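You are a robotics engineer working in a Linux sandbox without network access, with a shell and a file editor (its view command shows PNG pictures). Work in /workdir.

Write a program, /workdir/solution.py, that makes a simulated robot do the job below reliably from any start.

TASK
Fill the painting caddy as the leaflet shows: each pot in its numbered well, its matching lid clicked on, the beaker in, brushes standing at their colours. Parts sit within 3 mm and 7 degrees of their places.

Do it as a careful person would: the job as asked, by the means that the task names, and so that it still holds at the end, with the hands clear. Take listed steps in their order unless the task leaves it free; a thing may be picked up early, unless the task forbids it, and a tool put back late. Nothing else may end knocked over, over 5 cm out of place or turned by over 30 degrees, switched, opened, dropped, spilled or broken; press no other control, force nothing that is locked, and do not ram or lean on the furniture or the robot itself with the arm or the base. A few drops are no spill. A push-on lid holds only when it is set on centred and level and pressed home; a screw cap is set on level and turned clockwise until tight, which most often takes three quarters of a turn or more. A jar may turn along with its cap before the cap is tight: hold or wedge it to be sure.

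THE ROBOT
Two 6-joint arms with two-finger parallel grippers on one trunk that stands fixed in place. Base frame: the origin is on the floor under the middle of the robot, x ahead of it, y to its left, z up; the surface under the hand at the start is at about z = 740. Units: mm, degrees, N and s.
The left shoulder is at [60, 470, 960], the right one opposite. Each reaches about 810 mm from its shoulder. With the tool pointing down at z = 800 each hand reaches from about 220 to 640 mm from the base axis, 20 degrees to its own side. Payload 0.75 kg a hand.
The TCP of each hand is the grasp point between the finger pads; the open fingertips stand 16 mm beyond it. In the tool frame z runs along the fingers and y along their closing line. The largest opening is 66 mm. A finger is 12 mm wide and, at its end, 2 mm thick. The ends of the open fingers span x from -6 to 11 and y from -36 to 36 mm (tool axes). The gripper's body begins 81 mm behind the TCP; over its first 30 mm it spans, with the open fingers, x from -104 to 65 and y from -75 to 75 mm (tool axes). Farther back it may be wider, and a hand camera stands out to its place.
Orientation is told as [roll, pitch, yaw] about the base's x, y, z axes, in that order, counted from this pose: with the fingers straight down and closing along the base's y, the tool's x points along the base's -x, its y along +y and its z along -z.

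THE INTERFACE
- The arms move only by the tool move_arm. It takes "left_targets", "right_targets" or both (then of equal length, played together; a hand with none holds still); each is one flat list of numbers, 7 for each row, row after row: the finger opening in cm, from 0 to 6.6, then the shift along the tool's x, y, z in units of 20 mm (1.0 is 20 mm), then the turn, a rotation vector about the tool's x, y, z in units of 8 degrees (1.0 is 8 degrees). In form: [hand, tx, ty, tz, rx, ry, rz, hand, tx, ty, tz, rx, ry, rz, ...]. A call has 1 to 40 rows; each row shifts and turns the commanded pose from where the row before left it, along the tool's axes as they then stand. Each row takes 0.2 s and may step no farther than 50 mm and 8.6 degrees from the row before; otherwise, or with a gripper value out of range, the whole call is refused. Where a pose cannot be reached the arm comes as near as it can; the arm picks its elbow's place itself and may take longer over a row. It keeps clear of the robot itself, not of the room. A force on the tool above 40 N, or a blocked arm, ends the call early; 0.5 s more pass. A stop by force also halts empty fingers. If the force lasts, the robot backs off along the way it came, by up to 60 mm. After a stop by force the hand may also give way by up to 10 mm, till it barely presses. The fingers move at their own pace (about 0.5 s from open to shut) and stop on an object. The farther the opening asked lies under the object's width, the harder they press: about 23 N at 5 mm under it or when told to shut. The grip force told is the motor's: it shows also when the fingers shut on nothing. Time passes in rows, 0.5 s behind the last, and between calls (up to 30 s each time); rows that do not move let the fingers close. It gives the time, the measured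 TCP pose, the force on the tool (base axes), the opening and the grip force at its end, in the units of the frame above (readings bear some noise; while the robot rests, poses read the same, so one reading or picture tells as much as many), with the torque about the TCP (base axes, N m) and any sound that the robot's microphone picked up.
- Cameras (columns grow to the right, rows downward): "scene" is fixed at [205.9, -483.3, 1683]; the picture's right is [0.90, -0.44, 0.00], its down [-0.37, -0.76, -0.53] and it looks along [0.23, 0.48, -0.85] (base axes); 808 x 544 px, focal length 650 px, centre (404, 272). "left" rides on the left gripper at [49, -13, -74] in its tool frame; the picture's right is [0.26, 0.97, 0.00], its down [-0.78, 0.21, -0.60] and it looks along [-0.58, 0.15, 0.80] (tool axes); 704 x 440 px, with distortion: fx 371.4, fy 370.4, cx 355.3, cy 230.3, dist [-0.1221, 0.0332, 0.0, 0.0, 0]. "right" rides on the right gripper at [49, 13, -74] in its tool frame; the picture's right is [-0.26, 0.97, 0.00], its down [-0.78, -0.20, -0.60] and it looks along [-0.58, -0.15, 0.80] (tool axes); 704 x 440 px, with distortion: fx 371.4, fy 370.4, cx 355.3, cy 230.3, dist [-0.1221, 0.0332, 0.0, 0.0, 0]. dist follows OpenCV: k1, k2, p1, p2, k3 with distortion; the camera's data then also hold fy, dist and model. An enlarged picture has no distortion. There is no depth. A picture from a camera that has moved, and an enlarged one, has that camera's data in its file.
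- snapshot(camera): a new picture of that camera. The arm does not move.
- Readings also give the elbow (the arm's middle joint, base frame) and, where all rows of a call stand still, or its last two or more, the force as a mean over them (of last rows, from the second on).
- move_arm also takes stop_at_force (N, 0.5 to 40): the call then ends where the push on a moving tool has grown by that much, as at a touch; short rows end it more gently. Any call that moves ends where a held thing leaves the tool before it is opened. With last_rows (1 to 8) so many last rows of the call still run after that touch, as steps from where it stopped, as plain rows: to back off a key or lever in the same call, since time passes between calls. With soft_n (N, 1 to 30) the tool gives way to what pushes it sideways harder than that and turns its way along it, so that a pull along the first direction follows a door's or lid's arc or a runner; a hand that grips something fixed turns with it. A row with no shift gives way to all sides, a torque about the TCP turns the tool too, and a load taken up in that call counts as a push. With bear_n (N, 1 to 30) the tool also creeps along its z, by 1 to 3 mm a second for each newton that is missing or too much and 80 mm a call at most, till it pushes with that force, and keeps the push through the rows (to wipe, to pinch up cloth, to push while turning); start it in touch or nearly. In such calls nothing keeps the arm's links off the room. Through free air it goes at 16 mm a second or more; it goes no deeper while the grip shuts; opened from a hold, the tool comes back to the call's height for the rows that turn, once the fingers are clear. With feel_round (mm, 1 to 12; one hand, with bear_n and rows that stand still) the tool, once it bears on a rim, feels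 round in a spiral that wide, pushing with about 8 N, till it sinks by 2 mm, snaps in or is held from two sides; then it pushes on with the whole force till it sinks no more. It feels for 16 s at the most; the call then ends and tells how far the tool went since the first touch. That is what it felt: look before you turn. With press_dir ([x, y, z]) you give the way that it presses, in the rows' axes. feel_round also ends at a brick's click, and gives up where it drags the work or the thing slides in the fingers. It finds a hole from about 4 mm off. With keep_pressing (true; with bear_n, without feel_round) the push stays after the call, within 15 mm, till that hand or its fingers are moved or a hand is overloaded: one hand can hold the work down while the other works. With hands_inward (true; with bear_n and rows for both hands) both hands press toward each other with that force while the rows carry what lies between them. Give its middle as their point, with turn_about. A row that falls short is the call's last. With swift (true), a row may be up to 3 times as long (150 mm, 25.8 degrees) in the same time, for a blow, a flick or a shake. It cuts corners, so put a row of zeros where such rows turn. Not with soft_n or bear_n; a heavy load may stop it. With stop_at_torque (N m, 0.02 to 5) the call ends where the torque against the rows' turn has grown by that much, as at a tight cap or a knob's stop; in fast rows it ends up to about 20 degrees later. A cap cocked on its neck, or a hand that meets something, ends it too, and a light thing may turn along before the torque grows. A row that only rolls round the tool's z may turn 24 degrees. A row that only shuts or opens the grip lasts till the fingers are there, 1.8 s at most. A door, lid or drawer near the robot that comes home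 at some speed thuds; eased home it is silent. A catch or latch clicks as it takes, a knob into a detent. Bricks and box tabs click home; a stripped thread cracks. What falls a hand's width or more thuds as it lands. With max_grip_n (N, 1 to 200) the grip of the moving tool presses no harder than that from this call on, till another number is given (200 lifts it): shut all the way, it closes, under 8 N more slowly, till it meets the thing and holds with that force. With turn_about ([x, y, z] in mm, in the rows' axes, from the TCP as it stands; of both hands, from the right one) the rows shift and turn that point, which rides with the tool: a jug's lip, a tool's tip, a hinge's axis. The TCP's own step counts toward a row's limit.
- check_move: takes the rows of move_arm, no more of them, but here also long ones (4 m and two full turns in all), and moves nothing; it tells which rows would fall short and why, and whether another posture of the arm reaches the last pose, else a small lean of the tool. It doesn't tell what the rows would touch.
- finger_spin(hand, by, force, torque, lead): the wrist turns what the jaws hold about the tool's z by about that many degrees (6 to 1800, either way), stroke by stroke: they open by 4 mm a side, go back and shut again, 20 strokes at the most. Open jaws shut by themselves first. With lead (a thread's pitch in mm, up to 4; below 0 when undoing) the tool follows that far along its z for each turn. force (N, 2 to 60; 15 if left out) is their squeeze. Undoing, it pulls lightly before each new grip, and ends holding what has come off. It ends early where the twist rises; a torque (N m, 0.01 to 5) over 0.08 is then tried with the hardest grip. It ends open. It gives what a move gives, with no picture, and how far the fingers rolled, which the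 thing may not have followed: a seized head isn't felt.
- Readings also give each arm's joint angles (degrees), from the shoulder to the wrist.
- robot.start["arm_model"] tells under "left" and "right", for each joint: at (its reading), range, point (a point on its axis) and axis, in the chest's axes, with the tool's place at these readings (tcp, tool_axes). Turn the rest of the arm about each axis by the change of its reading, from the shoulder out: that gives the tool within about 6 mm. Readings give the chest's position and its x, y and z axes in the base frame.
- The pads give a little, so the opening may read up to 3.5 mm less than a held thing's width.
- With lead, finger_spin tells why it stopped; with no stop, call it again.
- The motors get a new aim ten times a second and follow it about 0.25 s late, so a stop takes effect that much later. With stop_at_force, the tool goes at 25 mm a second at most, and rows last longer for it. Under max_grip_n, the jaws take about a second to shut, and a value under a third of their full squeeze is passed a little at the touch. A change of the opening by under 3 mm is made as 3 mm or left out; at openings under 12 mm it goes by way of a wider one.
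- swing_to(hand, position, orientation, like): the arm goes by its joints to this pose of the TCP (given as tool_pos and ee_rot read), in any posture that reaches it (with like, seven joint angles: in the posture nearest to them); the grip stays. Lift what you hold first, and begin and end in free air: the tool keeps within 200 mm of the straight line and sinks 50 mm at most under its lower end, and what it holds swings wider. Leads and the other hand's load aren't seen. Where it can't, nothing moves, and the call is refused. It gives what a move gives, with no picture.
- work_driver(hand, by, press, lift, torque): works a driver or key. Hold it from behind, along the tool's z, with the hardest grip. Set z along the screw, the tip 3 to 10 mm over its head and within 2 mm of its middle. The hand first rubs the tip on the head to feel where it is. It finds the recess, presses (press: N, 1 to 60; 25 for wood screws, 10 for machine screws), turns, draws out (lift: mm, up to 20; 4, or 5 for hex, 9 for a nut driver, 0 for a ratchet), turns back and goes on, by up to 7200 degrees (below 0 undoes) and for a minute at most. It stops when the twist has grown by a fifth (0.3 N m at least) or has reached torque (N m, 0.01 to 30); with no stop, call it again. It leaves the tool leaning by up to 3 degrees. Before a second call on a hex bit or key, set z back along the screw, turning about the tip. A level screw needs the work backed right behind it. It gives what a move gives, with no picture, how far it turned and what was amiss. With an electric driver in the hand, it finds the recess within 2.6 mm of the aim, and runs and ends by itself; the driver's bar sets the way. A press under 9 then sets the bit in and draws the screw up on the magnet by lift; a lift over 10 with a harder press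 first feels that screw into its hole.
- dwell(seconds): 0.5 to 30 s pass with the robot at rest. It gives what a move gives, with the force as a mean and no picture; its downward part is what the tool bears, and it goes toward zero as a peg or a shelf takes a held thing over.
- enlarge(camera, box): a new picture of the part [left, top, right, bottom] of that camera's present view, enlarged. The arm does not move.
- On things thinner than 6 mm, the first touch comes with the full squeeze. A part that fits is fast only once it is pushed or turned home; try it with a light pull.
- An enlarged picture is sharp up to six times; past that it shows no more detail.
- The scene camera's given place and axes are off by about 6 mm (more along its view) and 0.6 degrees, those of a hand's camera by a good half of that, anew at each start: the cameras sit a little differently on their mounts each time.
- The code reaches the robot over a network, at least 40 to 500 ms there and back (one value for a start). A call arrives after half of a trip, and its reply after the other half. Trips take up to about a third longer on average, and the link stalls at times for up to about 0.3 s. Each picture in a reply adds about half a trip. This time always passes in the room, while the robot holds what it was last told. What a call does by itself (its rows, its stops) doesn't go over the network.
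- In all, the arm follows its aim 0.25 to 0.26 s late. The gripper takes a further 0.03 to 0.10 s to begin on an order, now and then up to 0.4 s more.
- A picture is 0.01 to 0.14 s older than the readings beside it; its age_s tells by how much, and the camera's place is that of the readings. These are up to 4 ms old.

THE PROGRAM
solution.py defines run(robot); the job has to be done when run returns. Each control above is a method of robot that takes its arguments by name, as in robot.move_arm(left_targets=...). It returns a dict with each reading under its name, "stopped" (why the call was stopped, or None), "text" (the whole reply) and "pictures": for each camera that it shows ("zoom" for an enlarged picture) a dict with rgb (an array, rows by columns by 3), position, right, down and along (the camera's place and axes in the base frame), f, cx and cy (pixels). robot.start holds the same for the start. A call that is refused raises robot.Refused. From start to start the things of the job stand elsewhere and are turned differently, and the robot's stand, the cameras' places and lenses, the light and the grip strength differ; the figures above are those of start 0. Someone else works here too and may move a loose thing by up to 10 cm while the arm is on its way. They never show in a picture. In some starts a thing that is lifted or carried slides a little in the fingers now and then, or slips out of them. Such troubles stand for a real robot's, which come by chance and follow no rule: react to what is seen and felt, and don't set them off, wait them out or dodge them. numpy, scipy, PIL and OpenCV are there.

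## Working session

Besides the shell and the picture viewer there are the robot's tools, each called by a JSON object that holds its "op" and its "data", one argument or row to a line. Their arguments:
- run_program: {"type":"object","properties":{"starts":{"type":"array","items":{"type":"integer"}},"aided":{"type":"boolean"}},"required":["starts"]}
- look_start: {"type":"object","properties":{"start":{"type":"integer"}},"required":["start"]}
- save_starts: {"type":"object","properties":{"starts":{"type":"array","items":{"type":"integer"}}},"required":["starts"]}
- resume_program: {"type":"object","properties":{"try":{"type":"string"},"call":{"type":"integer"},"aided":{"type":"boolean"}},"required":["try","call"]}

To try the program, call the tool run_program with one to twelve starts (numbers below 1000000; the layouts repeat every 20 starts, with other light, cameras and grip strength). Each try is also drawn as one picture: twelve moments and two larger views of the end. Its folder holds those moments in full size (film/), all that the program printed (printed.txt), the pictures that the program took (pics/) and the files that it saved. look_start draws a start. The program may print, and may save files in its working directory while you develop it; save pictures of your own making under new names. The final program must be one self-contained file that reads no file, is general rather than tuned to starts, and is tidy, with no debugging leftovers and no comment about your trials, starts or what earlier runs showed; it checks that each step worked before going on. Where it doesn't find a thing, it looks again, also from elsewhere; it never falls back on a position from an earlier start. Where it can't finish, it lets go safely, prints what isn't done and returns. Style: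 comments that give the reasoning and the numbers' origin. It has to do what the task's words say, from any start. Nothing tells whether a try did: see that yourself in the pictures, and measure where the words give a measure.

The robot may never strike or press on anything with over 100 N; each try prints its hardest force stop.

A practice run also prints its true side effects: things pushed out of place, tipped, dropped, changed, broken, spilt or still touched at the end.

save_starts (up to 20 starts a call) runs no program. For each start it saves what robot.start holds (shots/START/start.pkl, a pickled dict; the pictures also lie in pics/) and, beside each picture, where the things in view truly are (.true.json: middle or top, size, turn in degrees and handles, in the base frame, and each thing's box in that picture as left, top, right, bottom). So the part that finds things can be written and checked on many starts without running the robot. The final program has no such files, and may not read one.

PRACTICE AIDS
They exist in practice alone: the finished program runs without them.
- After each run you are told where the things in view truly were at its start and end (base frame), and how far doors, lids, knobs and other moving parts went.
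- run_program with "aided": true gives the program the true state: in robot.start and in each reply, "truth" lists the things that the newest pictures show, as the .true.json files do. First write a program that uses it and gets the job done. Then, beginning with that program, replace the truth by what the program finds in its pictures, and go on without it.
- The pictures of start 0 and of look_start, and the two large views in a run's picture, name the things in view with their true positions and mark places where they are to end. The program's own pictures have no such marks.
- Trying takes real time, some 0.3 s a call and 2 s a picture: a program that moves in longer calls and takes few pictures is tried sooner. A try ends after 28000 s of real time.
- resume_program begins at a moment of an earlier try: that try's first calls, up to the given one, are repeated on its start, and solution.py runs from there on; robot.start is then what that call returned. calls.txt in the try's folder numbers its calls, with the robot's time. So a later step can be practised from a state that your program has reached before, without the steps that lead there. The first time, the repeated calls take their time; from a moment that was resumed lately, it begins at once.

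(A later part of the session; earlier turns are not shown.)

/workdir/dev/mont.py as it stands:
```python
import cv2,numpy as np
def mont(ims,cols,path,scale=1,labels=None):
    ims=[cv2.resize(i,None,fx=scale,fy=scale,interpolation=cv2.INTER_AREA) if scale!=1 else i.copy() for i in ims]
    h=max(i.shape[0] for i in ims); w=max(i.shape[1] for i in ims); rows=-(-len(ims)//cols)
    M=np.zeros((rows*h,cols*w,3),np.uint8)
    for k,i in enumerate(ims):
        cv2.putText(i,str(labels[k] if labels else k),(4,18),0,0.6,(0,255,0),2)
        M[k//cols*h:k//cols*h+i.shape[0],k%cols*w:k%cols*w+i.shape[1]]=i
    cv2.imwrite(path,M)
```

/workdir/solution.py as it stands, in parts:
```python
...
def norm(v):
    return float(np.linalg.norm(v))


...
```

View /workdir/tmp/m46a.png

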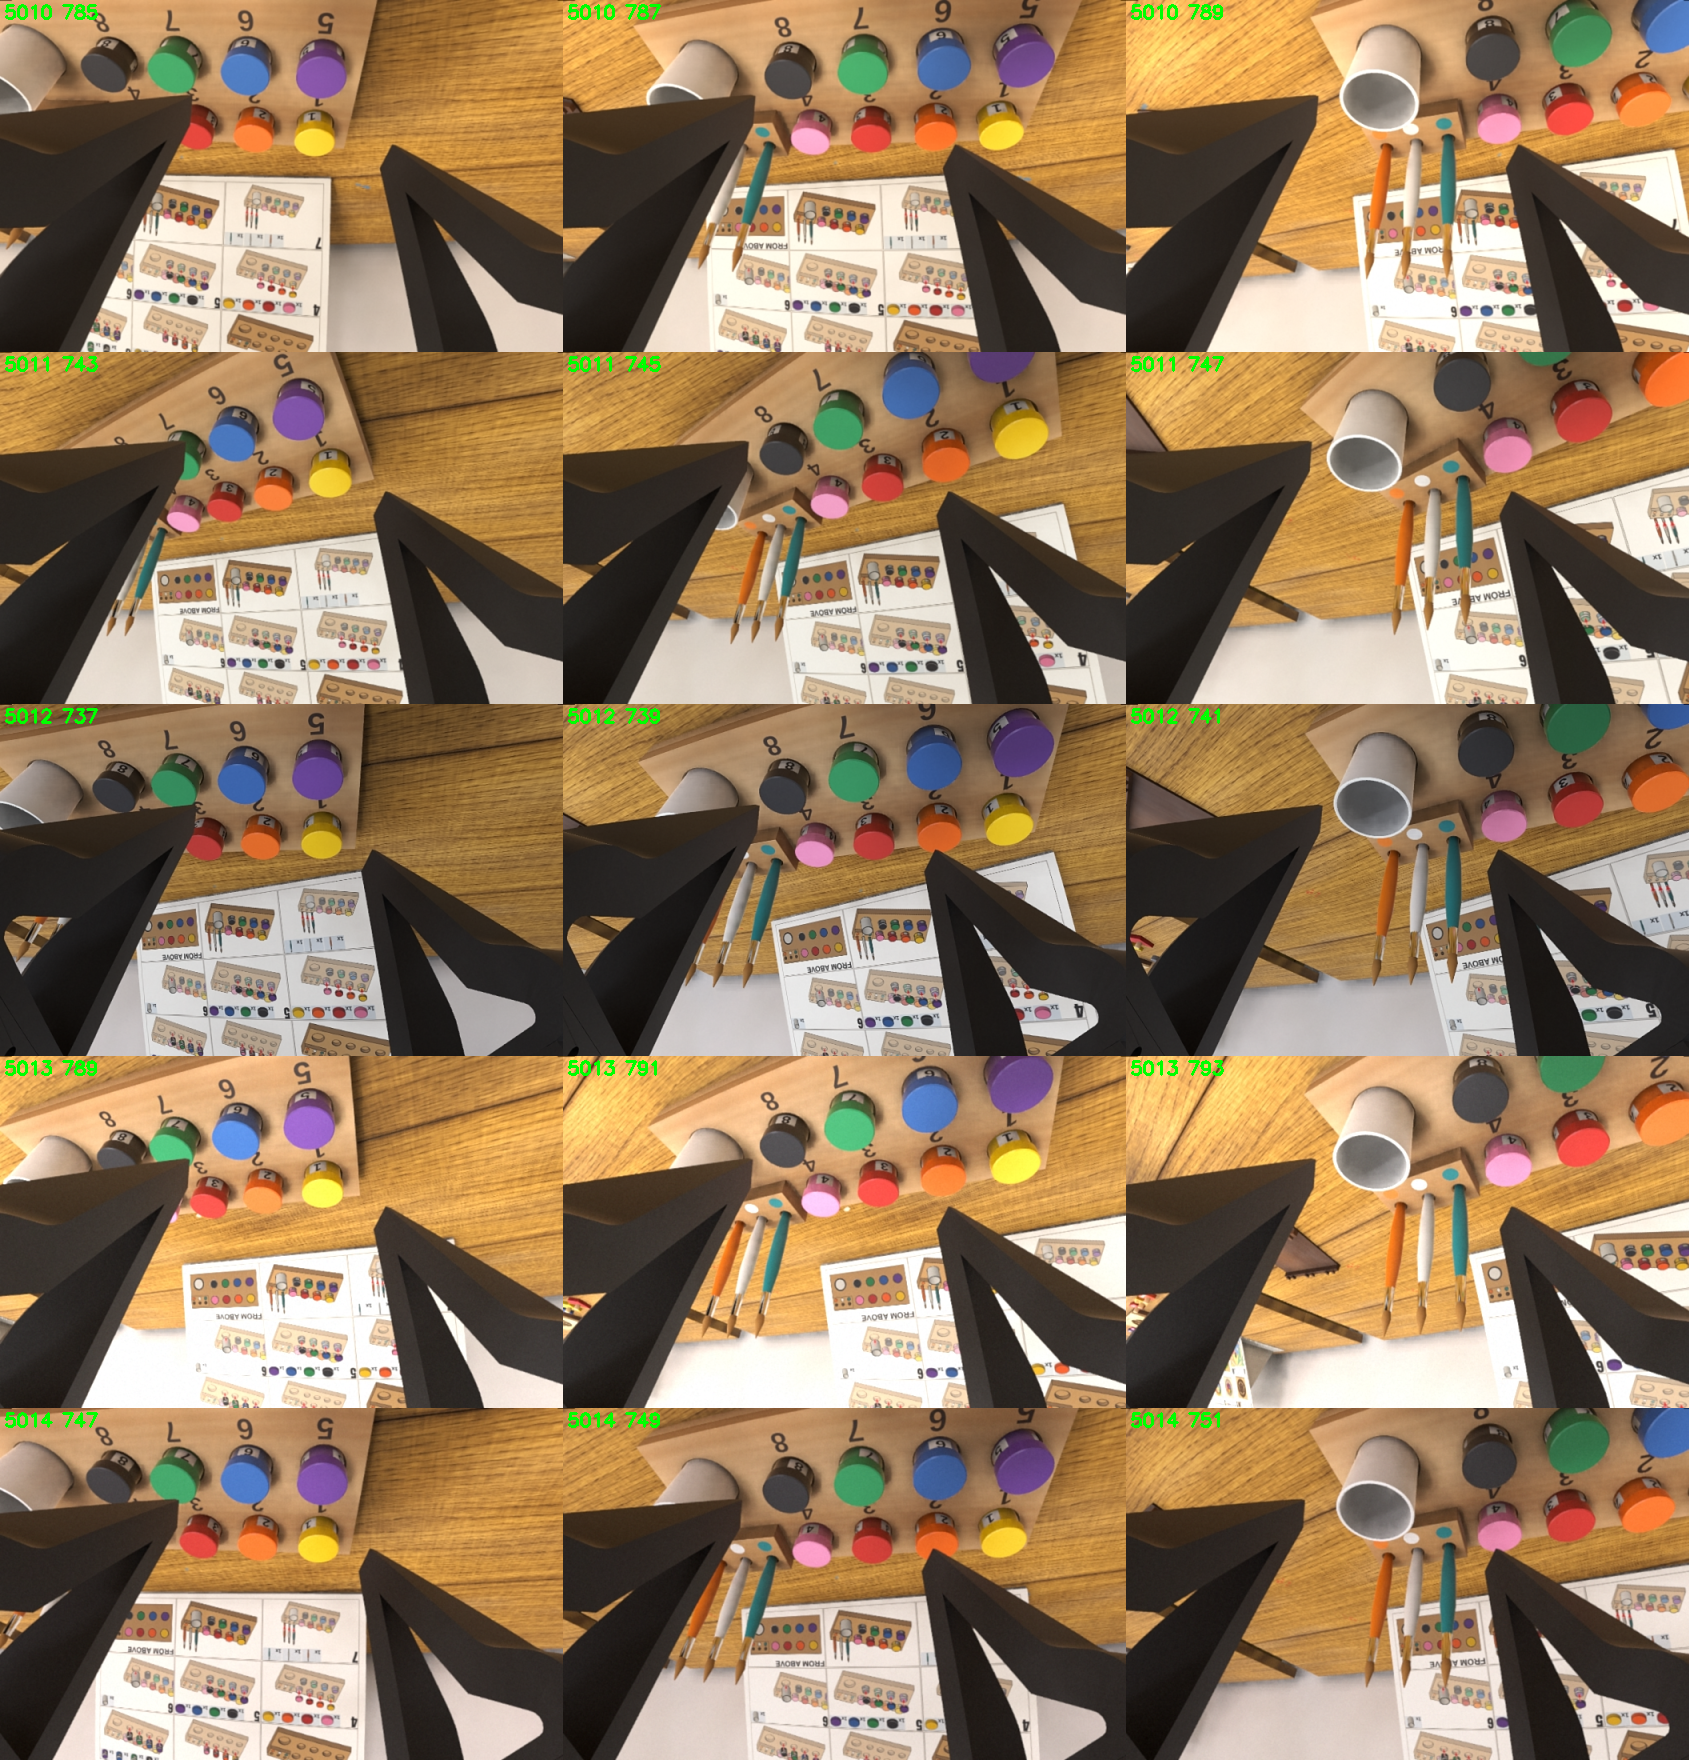

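View /workdir/tmp/m46b.png

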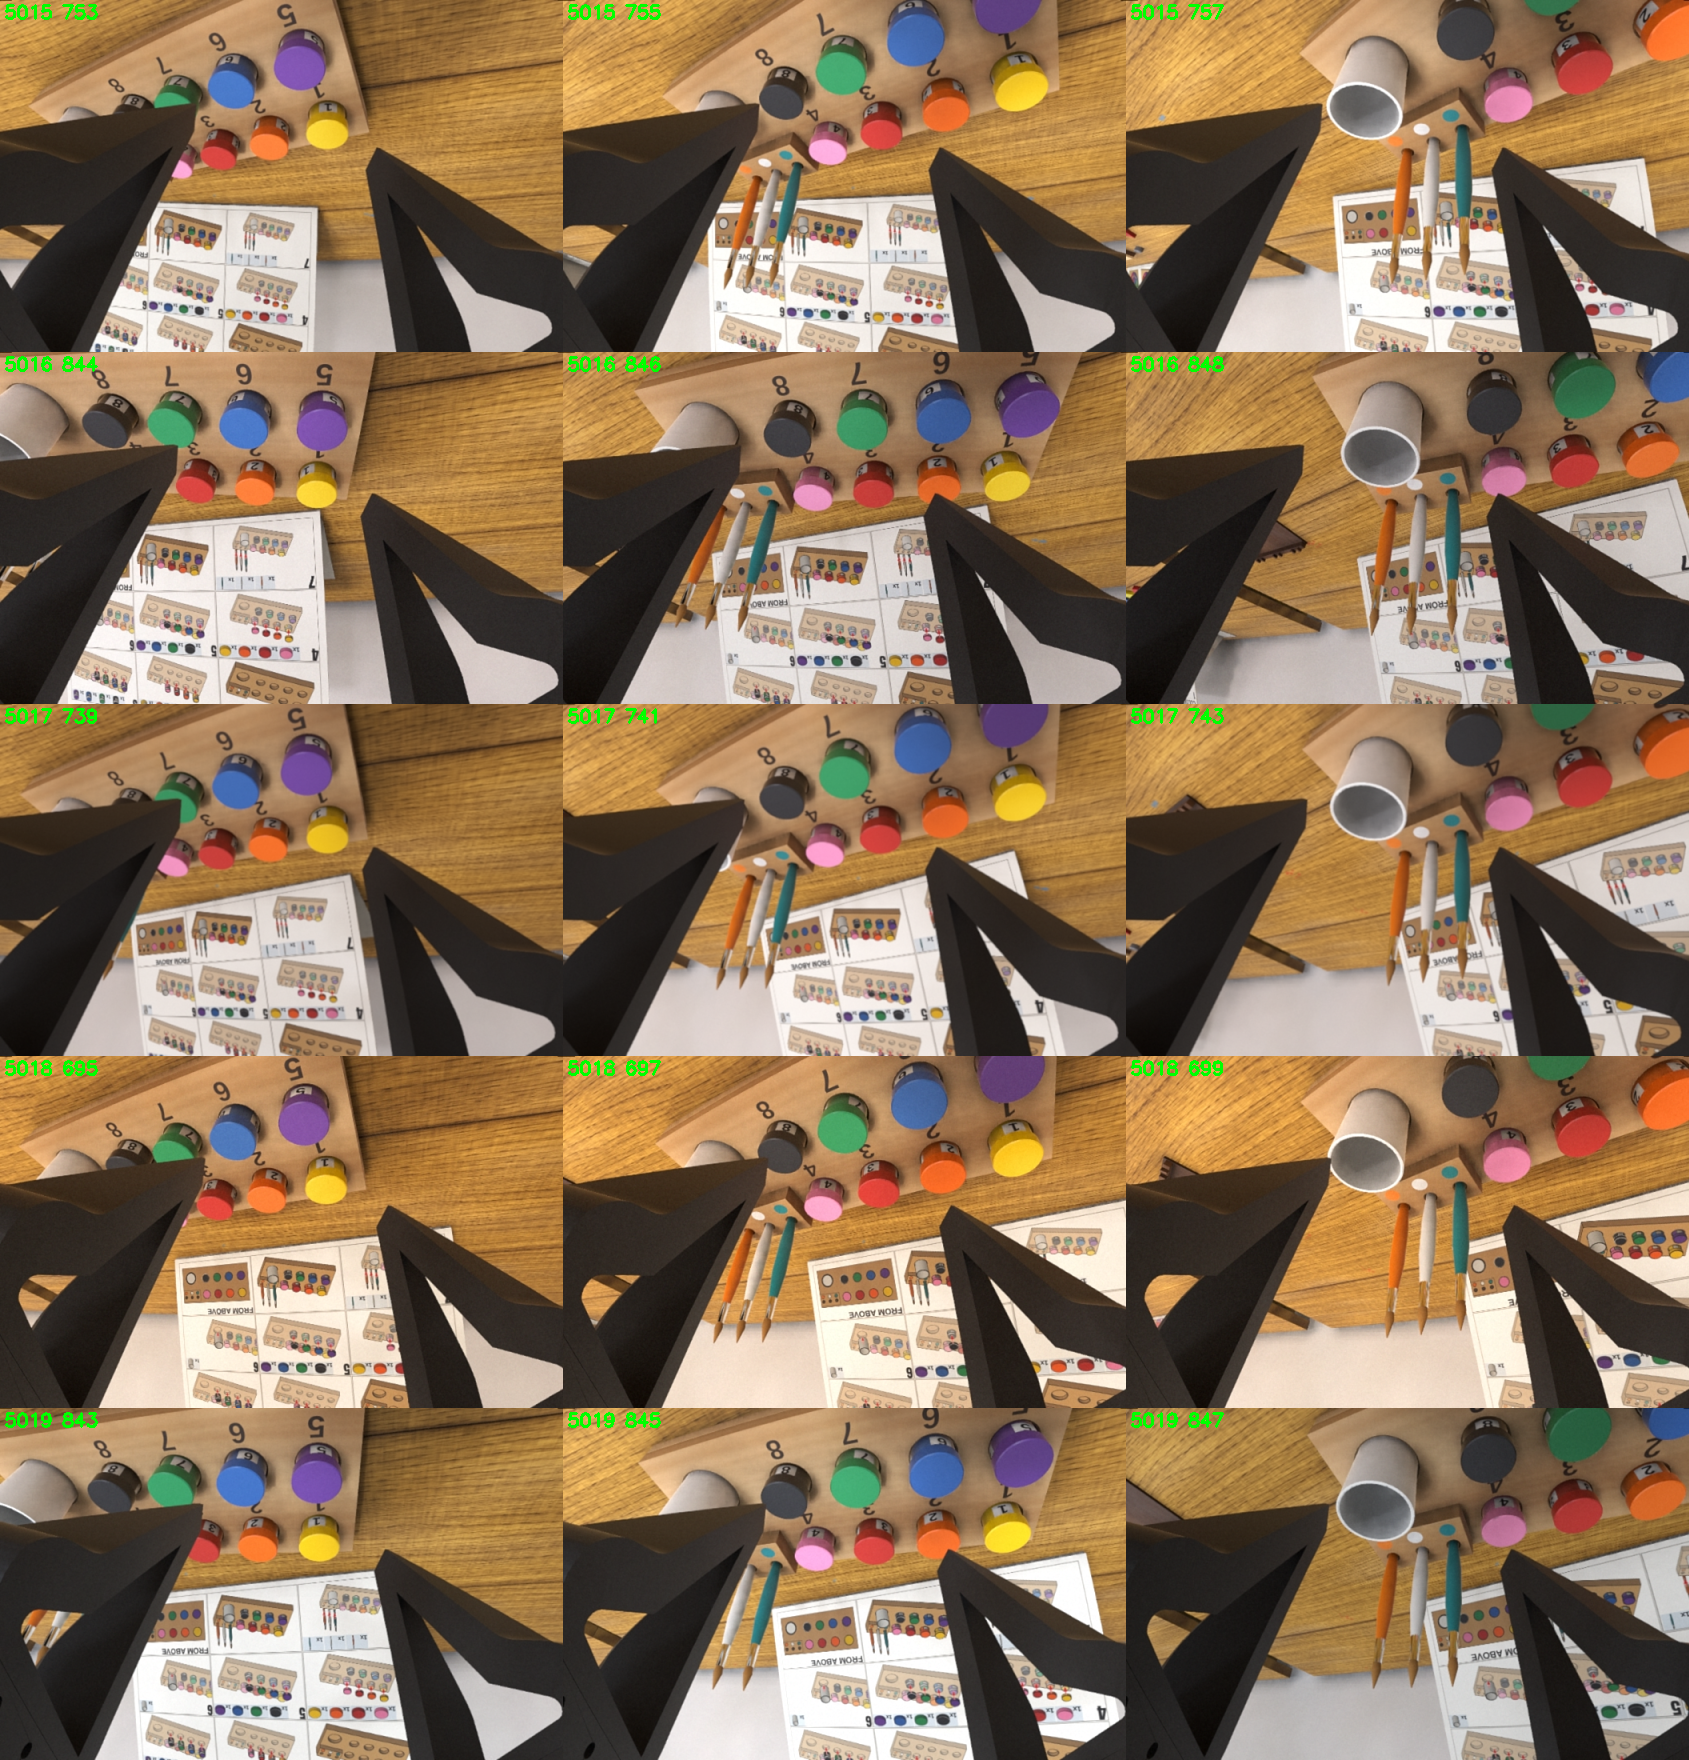

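```bash
cd /workdir; grep -n -i -E "^(WELL|HOLE|BEAKER|BRUSH|SOCKET|POT)[A-Z_]* *=" -A3 solution.py | head -60; ls runs/046_start5011/pics | sort -n | grep png | head -90 | tr '\n' ' '
```

```text
595:WELLS = [vec(-128 + 56 * i, y, PLATE[2]) for y in (42, -26) for i in range(4)]
596:BEAKER_WELL = vec(116, -30, PLATE[2])
597:HOLES = [vec(86 + 30 * i, 52, BLOCK_HIGH[2]) for i in range(3)]
598-DOTS = [hole - (0, 19, 0) for hole in HOLES]
599-WELL_DEPTH, HOLE_DEPTH = 14.0, 32.0        # as felt
600-WELL_RADIUS, BEAKER_WELL_RADIUS, HOLE_RADIUS, DOT_RADIUS = 16.5, 24.5, 4.8, 6.9
--
841:POT = Shape("pot", 16, 36, 14.0, (5, 34),
842-            [(14.55, 36, FAR, 1), (13.7, 36, RIM, -1), (16, 28, (-0.1, 1), 1), (16, 1.3, NEAR, 0)], (16, 2, 16, 27, 0))
843-LID = Shape("lid", 18, 11, 17.8, (11, 11),
844-            [(17.75, 10.6, (-1, 0), 0), (18.05, 10.2, (0, 1), 0), (18.05, 0, NEAR, 0)], (18.05, 0, 18.05, 10, 0))
845:BEAKER = Shape("beaker", 26, 70, 25.2, (12, 70),
846-               [(26, 70, (-1, -0.05), 1), (24, 70, NEAR, -1), (23.5, 0.5, NEAR, 1)], (23.5, 0, 26, 70, 1))
847-
848-
--
1007:BRUSH = Brush()
1008-RACK_HEIGHT = 16.0          # of a brush's axis over the table
1009-
1010-
000_left.png 000_right.png 000_scene.png 004_left.png 006_left.png 009_left.png 011_left.png 014_left.png 017_left.png 020_left.png 021_right.png 025_right.png 027_right.png 030_right.png 033_right.png 036_right.png 039_right.png 044_left.png 046_left.png 049_left.png 052_left.png 056_right.png 058_right.png 061_right.png 063_right.png 066_right.png 078_right.png 080_right.png 094_right.png 098_left.png 101_left.png 104_left.png 106_left.png 111_left.png 113_left.png 120_left.png 129_left.png 134_left.png 136_left.png 139_left.png 151_left.png 158_left.png 163_left.png 166_left.png 169_left.png 179_left.png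 187_left.png 191_left.png 195_left.png 197_left.png 205_left.png 210_left.png 214_left.png 217_left.png 219_left.png 225_left.png 234_left.png 238_left.png 240_left.png 242_left.png 249_left.png 258_left.png 262_left.png 264_left.png 266_left.png 273_left.png 278_left.png 282_left.png 285_left.png 287_left.png 293_left.png 306_left.png 310_left.png 312_left.png 314_left.png 321_left.png 331_left.png 333_left.png 337_right.png 339_right.png 347_right.png 360_left.png 362_left.png 368_left.png 378_left.png 380_left.png 382_left.png 388_left.png 397_left.png 400_right.png 
```

```bash
cd /workdir; sed -n 585,604p solution.py; cat > tmp/meas46.py <<'E'
import numpy as np
# true end places of run 046, copied from the reply: caddy (x,y,turn), 8 pots, beaker, 3 brushes
D={
5010:((605,104,-102),[(674,220),(662,166),(650,111),(638,56),(607,234),(596,180),(584,125),(572,70),(552,-3),(638,9),(632,-21),(626,-49)]),
5011:((576,88,-81),[(597,220),(606,165),(615,110),(624,55),(530,209),(539,154),(548,99),(557,44),(565,-31),(642,11),(646,-18),(651,-48)]),
5012:((559,91,-98),[(618,213),(610,157),(602,102),(595,46),(550,222),(543,166),(535,111),(528,56),(514,-19),(599,0),(596,-30),(591,-60)]),
5013:((517,7,-101),[(581,125),(571,70),(561,15),(551,-40),(515,137),(505,82),(495,27),(484,-28),(466,-102),(553,-87),(547,-116),(541,-146)]),
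5014:((597,105,-100),[(660,224),(651,169),(642,114),(633,58),(594,235),(584,180),(575,125),(565,70),(548,-4),(634,12),(630,-18),(624,-47)]),
5015:((554,104,-83),[(581,236),(587,181),(593,125),(600,70),(512,228),(519,173),(526,117),(533,61),(538,-15),(616,25),(619,-5),(623,-35)]),
5016:((569,96,-103),[(639,211),(626,157),(613,102),(600,48),(573,227),(560,172),(547,117),(535,62),(513,-10),(601,1),(593,-28),(587,-58)]),
5017:((577,86,-87),[(611,216),(614,160),(619,104),(622,49),(544,212),(547,157),(551,100),(554,45),(554,-31),(635,4),(636,-26),(639,-57)]),
5018:((555,84,-86),[(589,214),(593,158),(596,103),(600,46),(521,210),(525,153),None,(532,42),(533,-34),(613,2),(615,-28),(617,-58)]),
5019:((594,106,-96),[(648,229),(643,174),(637,119),(632,62),(581,236),(575,180),(569,125),(564,69),(552,-6),(638,16),(634,-14),(631,-44)]),
}
P=[(-128+56*i,y) for y in (42,-26) for i in range(4)]+[(116,-30)]+[(86+30*i,52) for i in range(3)]
for s,((x,y,t),q) in D.items():
    a=np.radians(t);R=np.array([[np.cos(a),-np.sin(a)],[np.sin(a),np.cos(a)]])
    e=[np.linalg.norm(R@np.array(p)+(x,y)-np.array(w)) for p,w in zip(P,q) if w]
    print(s,np.round(max(e),1),np.round(np.mean(e),1))
E
python3 tmp/meas46.py
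python3 - <<'E'
import sys,cv2
sys.path.insert(0,'/workdir/dev')
from mont import mont
n=[98,101,104,106,111,113,120,129,134,136,139,151]
mont([cv2.imread(f'/workdir/runs/046_start5011/pics/{k:03d}_left.png') for k in n],4,'/workdir/tmp/r5011.png',0.6,n)
E
```

```text
    points, tangents = np.vstack(points), np.vstack(tangents)
    return lambda pose, view: (pose.out(points), tangents @ pose.R.T, darker)


# ---------------------------------------------------------------- the caddy
# Its frame lies on the table under its middle: x runs from well 1 to well 4, y from the row 5-8 to the
# row 1-4. All sizes were measured in enlarged pictures.

PLATE = vec(160, 75, 30)                    # half length, half width, height
BLOCK_LOW, BLOCK_HIGH = vec(72, 22, 30), vec(160, 70, 48)
WELLS = [vec(-128 + 56 * i, y, PLATE[2]) for y in (42, -26) for i in range(4)]
BEAKER_WELL = vec(116, -30, PLATE[2])
HOLES = [vec(86 + 30 * i, 52, BLOCK_HIGH[2]) for i in range(3)]
DOTS = [hole - (0, 19, 0) for hole in HOLES]
WELL_DEPTH, HOLE_DEPTH = 14.0, 32.0        # as felt
WELL_RADIUS, BEAKER_WELL_RADIUS, HOLE_RADIUS, DOT_RADIUS = 16.5, 24.5, 4.8, 6.9


def caddy_edges(eye):
    """The caddy's edges as seen from `eye`, in its frame: points, tangents, and which are painted dots."""
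5010 1.5 0.8
5011 1.4 0.8
5012 2.0 1.1
5013 1.7 1.0
5014 2.0 0.9
5015 0.9 0.6
5016 1.0 0.6
5017 2.4 1.2
5018 1.4 0.6
5019 1.6 0.8
```

View /workdir/tmp/r5011.png

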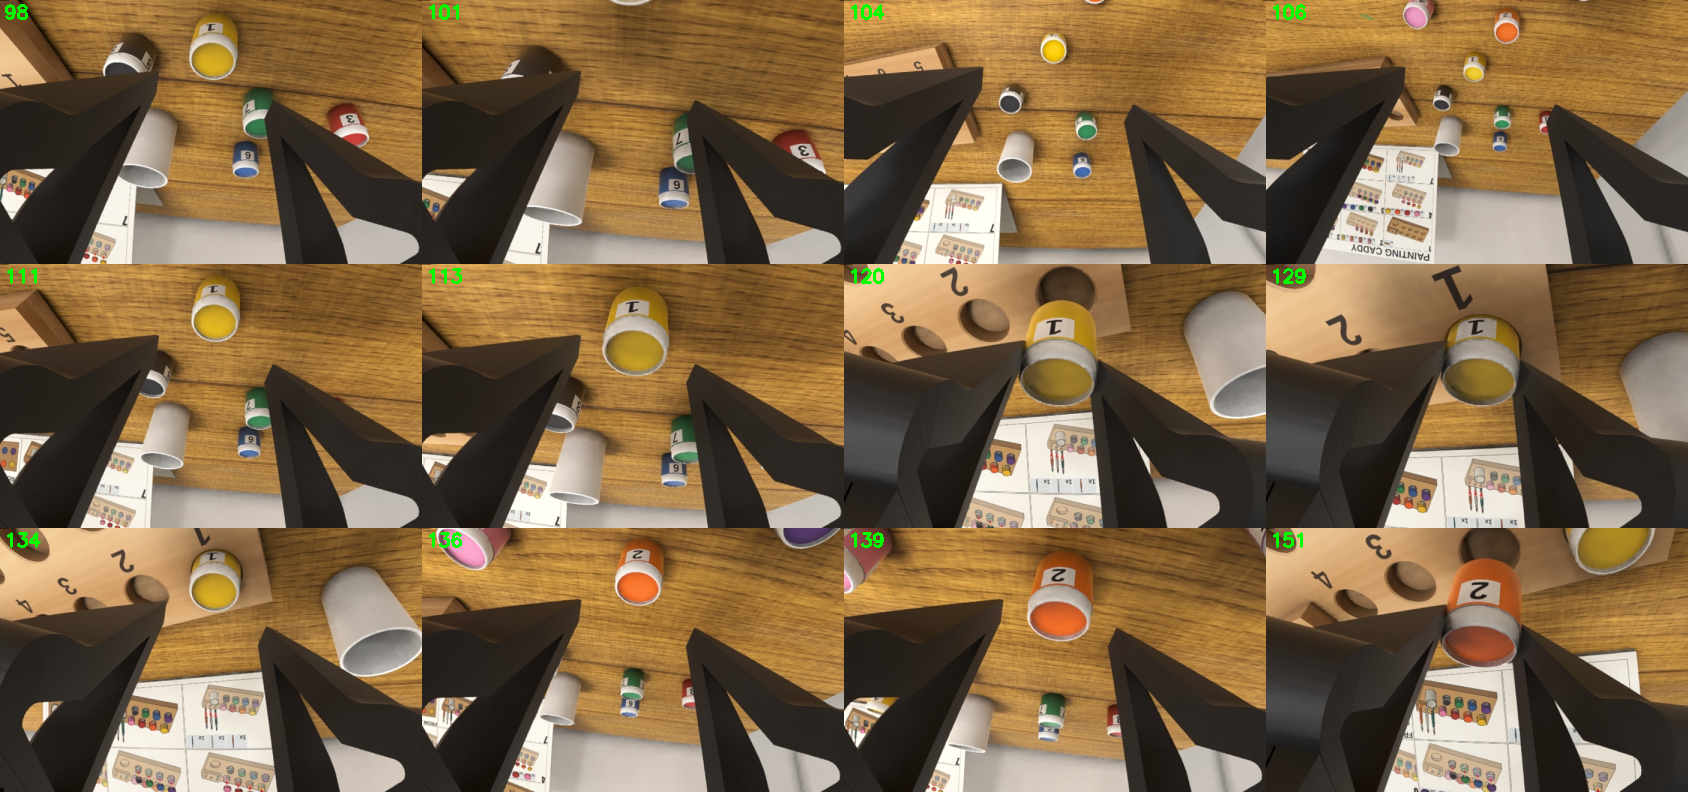

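```bash
cd /workdir; python3 -m py_compile solution.py && echo compiled; grep -n -E "^(import|from) " solution.py; grep -n -i -E "[^_.a-z]open\(|imwrite|imread|pickle|np\.load|np\.save|truth|aided|debug|TODO|trial|earlier run|start [0-9]" solution.py; grep -c "" solution.py; grep -n "print(" solution.py; md5sum solution.py
```

```text
compiled
8:import itertools
9:import math
11:import cv2
12:import numpy as np
2280
1954:            print(f"A pull on the caddy has ended early: {trouble}.")
2233:                print(f"A step has not worked: {trouble}.")
2245:                print(f"The hands are not yet empty and clear: {trouble}.")
2280:    print("Not in place: " + ", ".join(missing) + "." if missing else "The caddy is filled.")
f77b9995d4456e6e21c42635ded52c9d  solution.py
```

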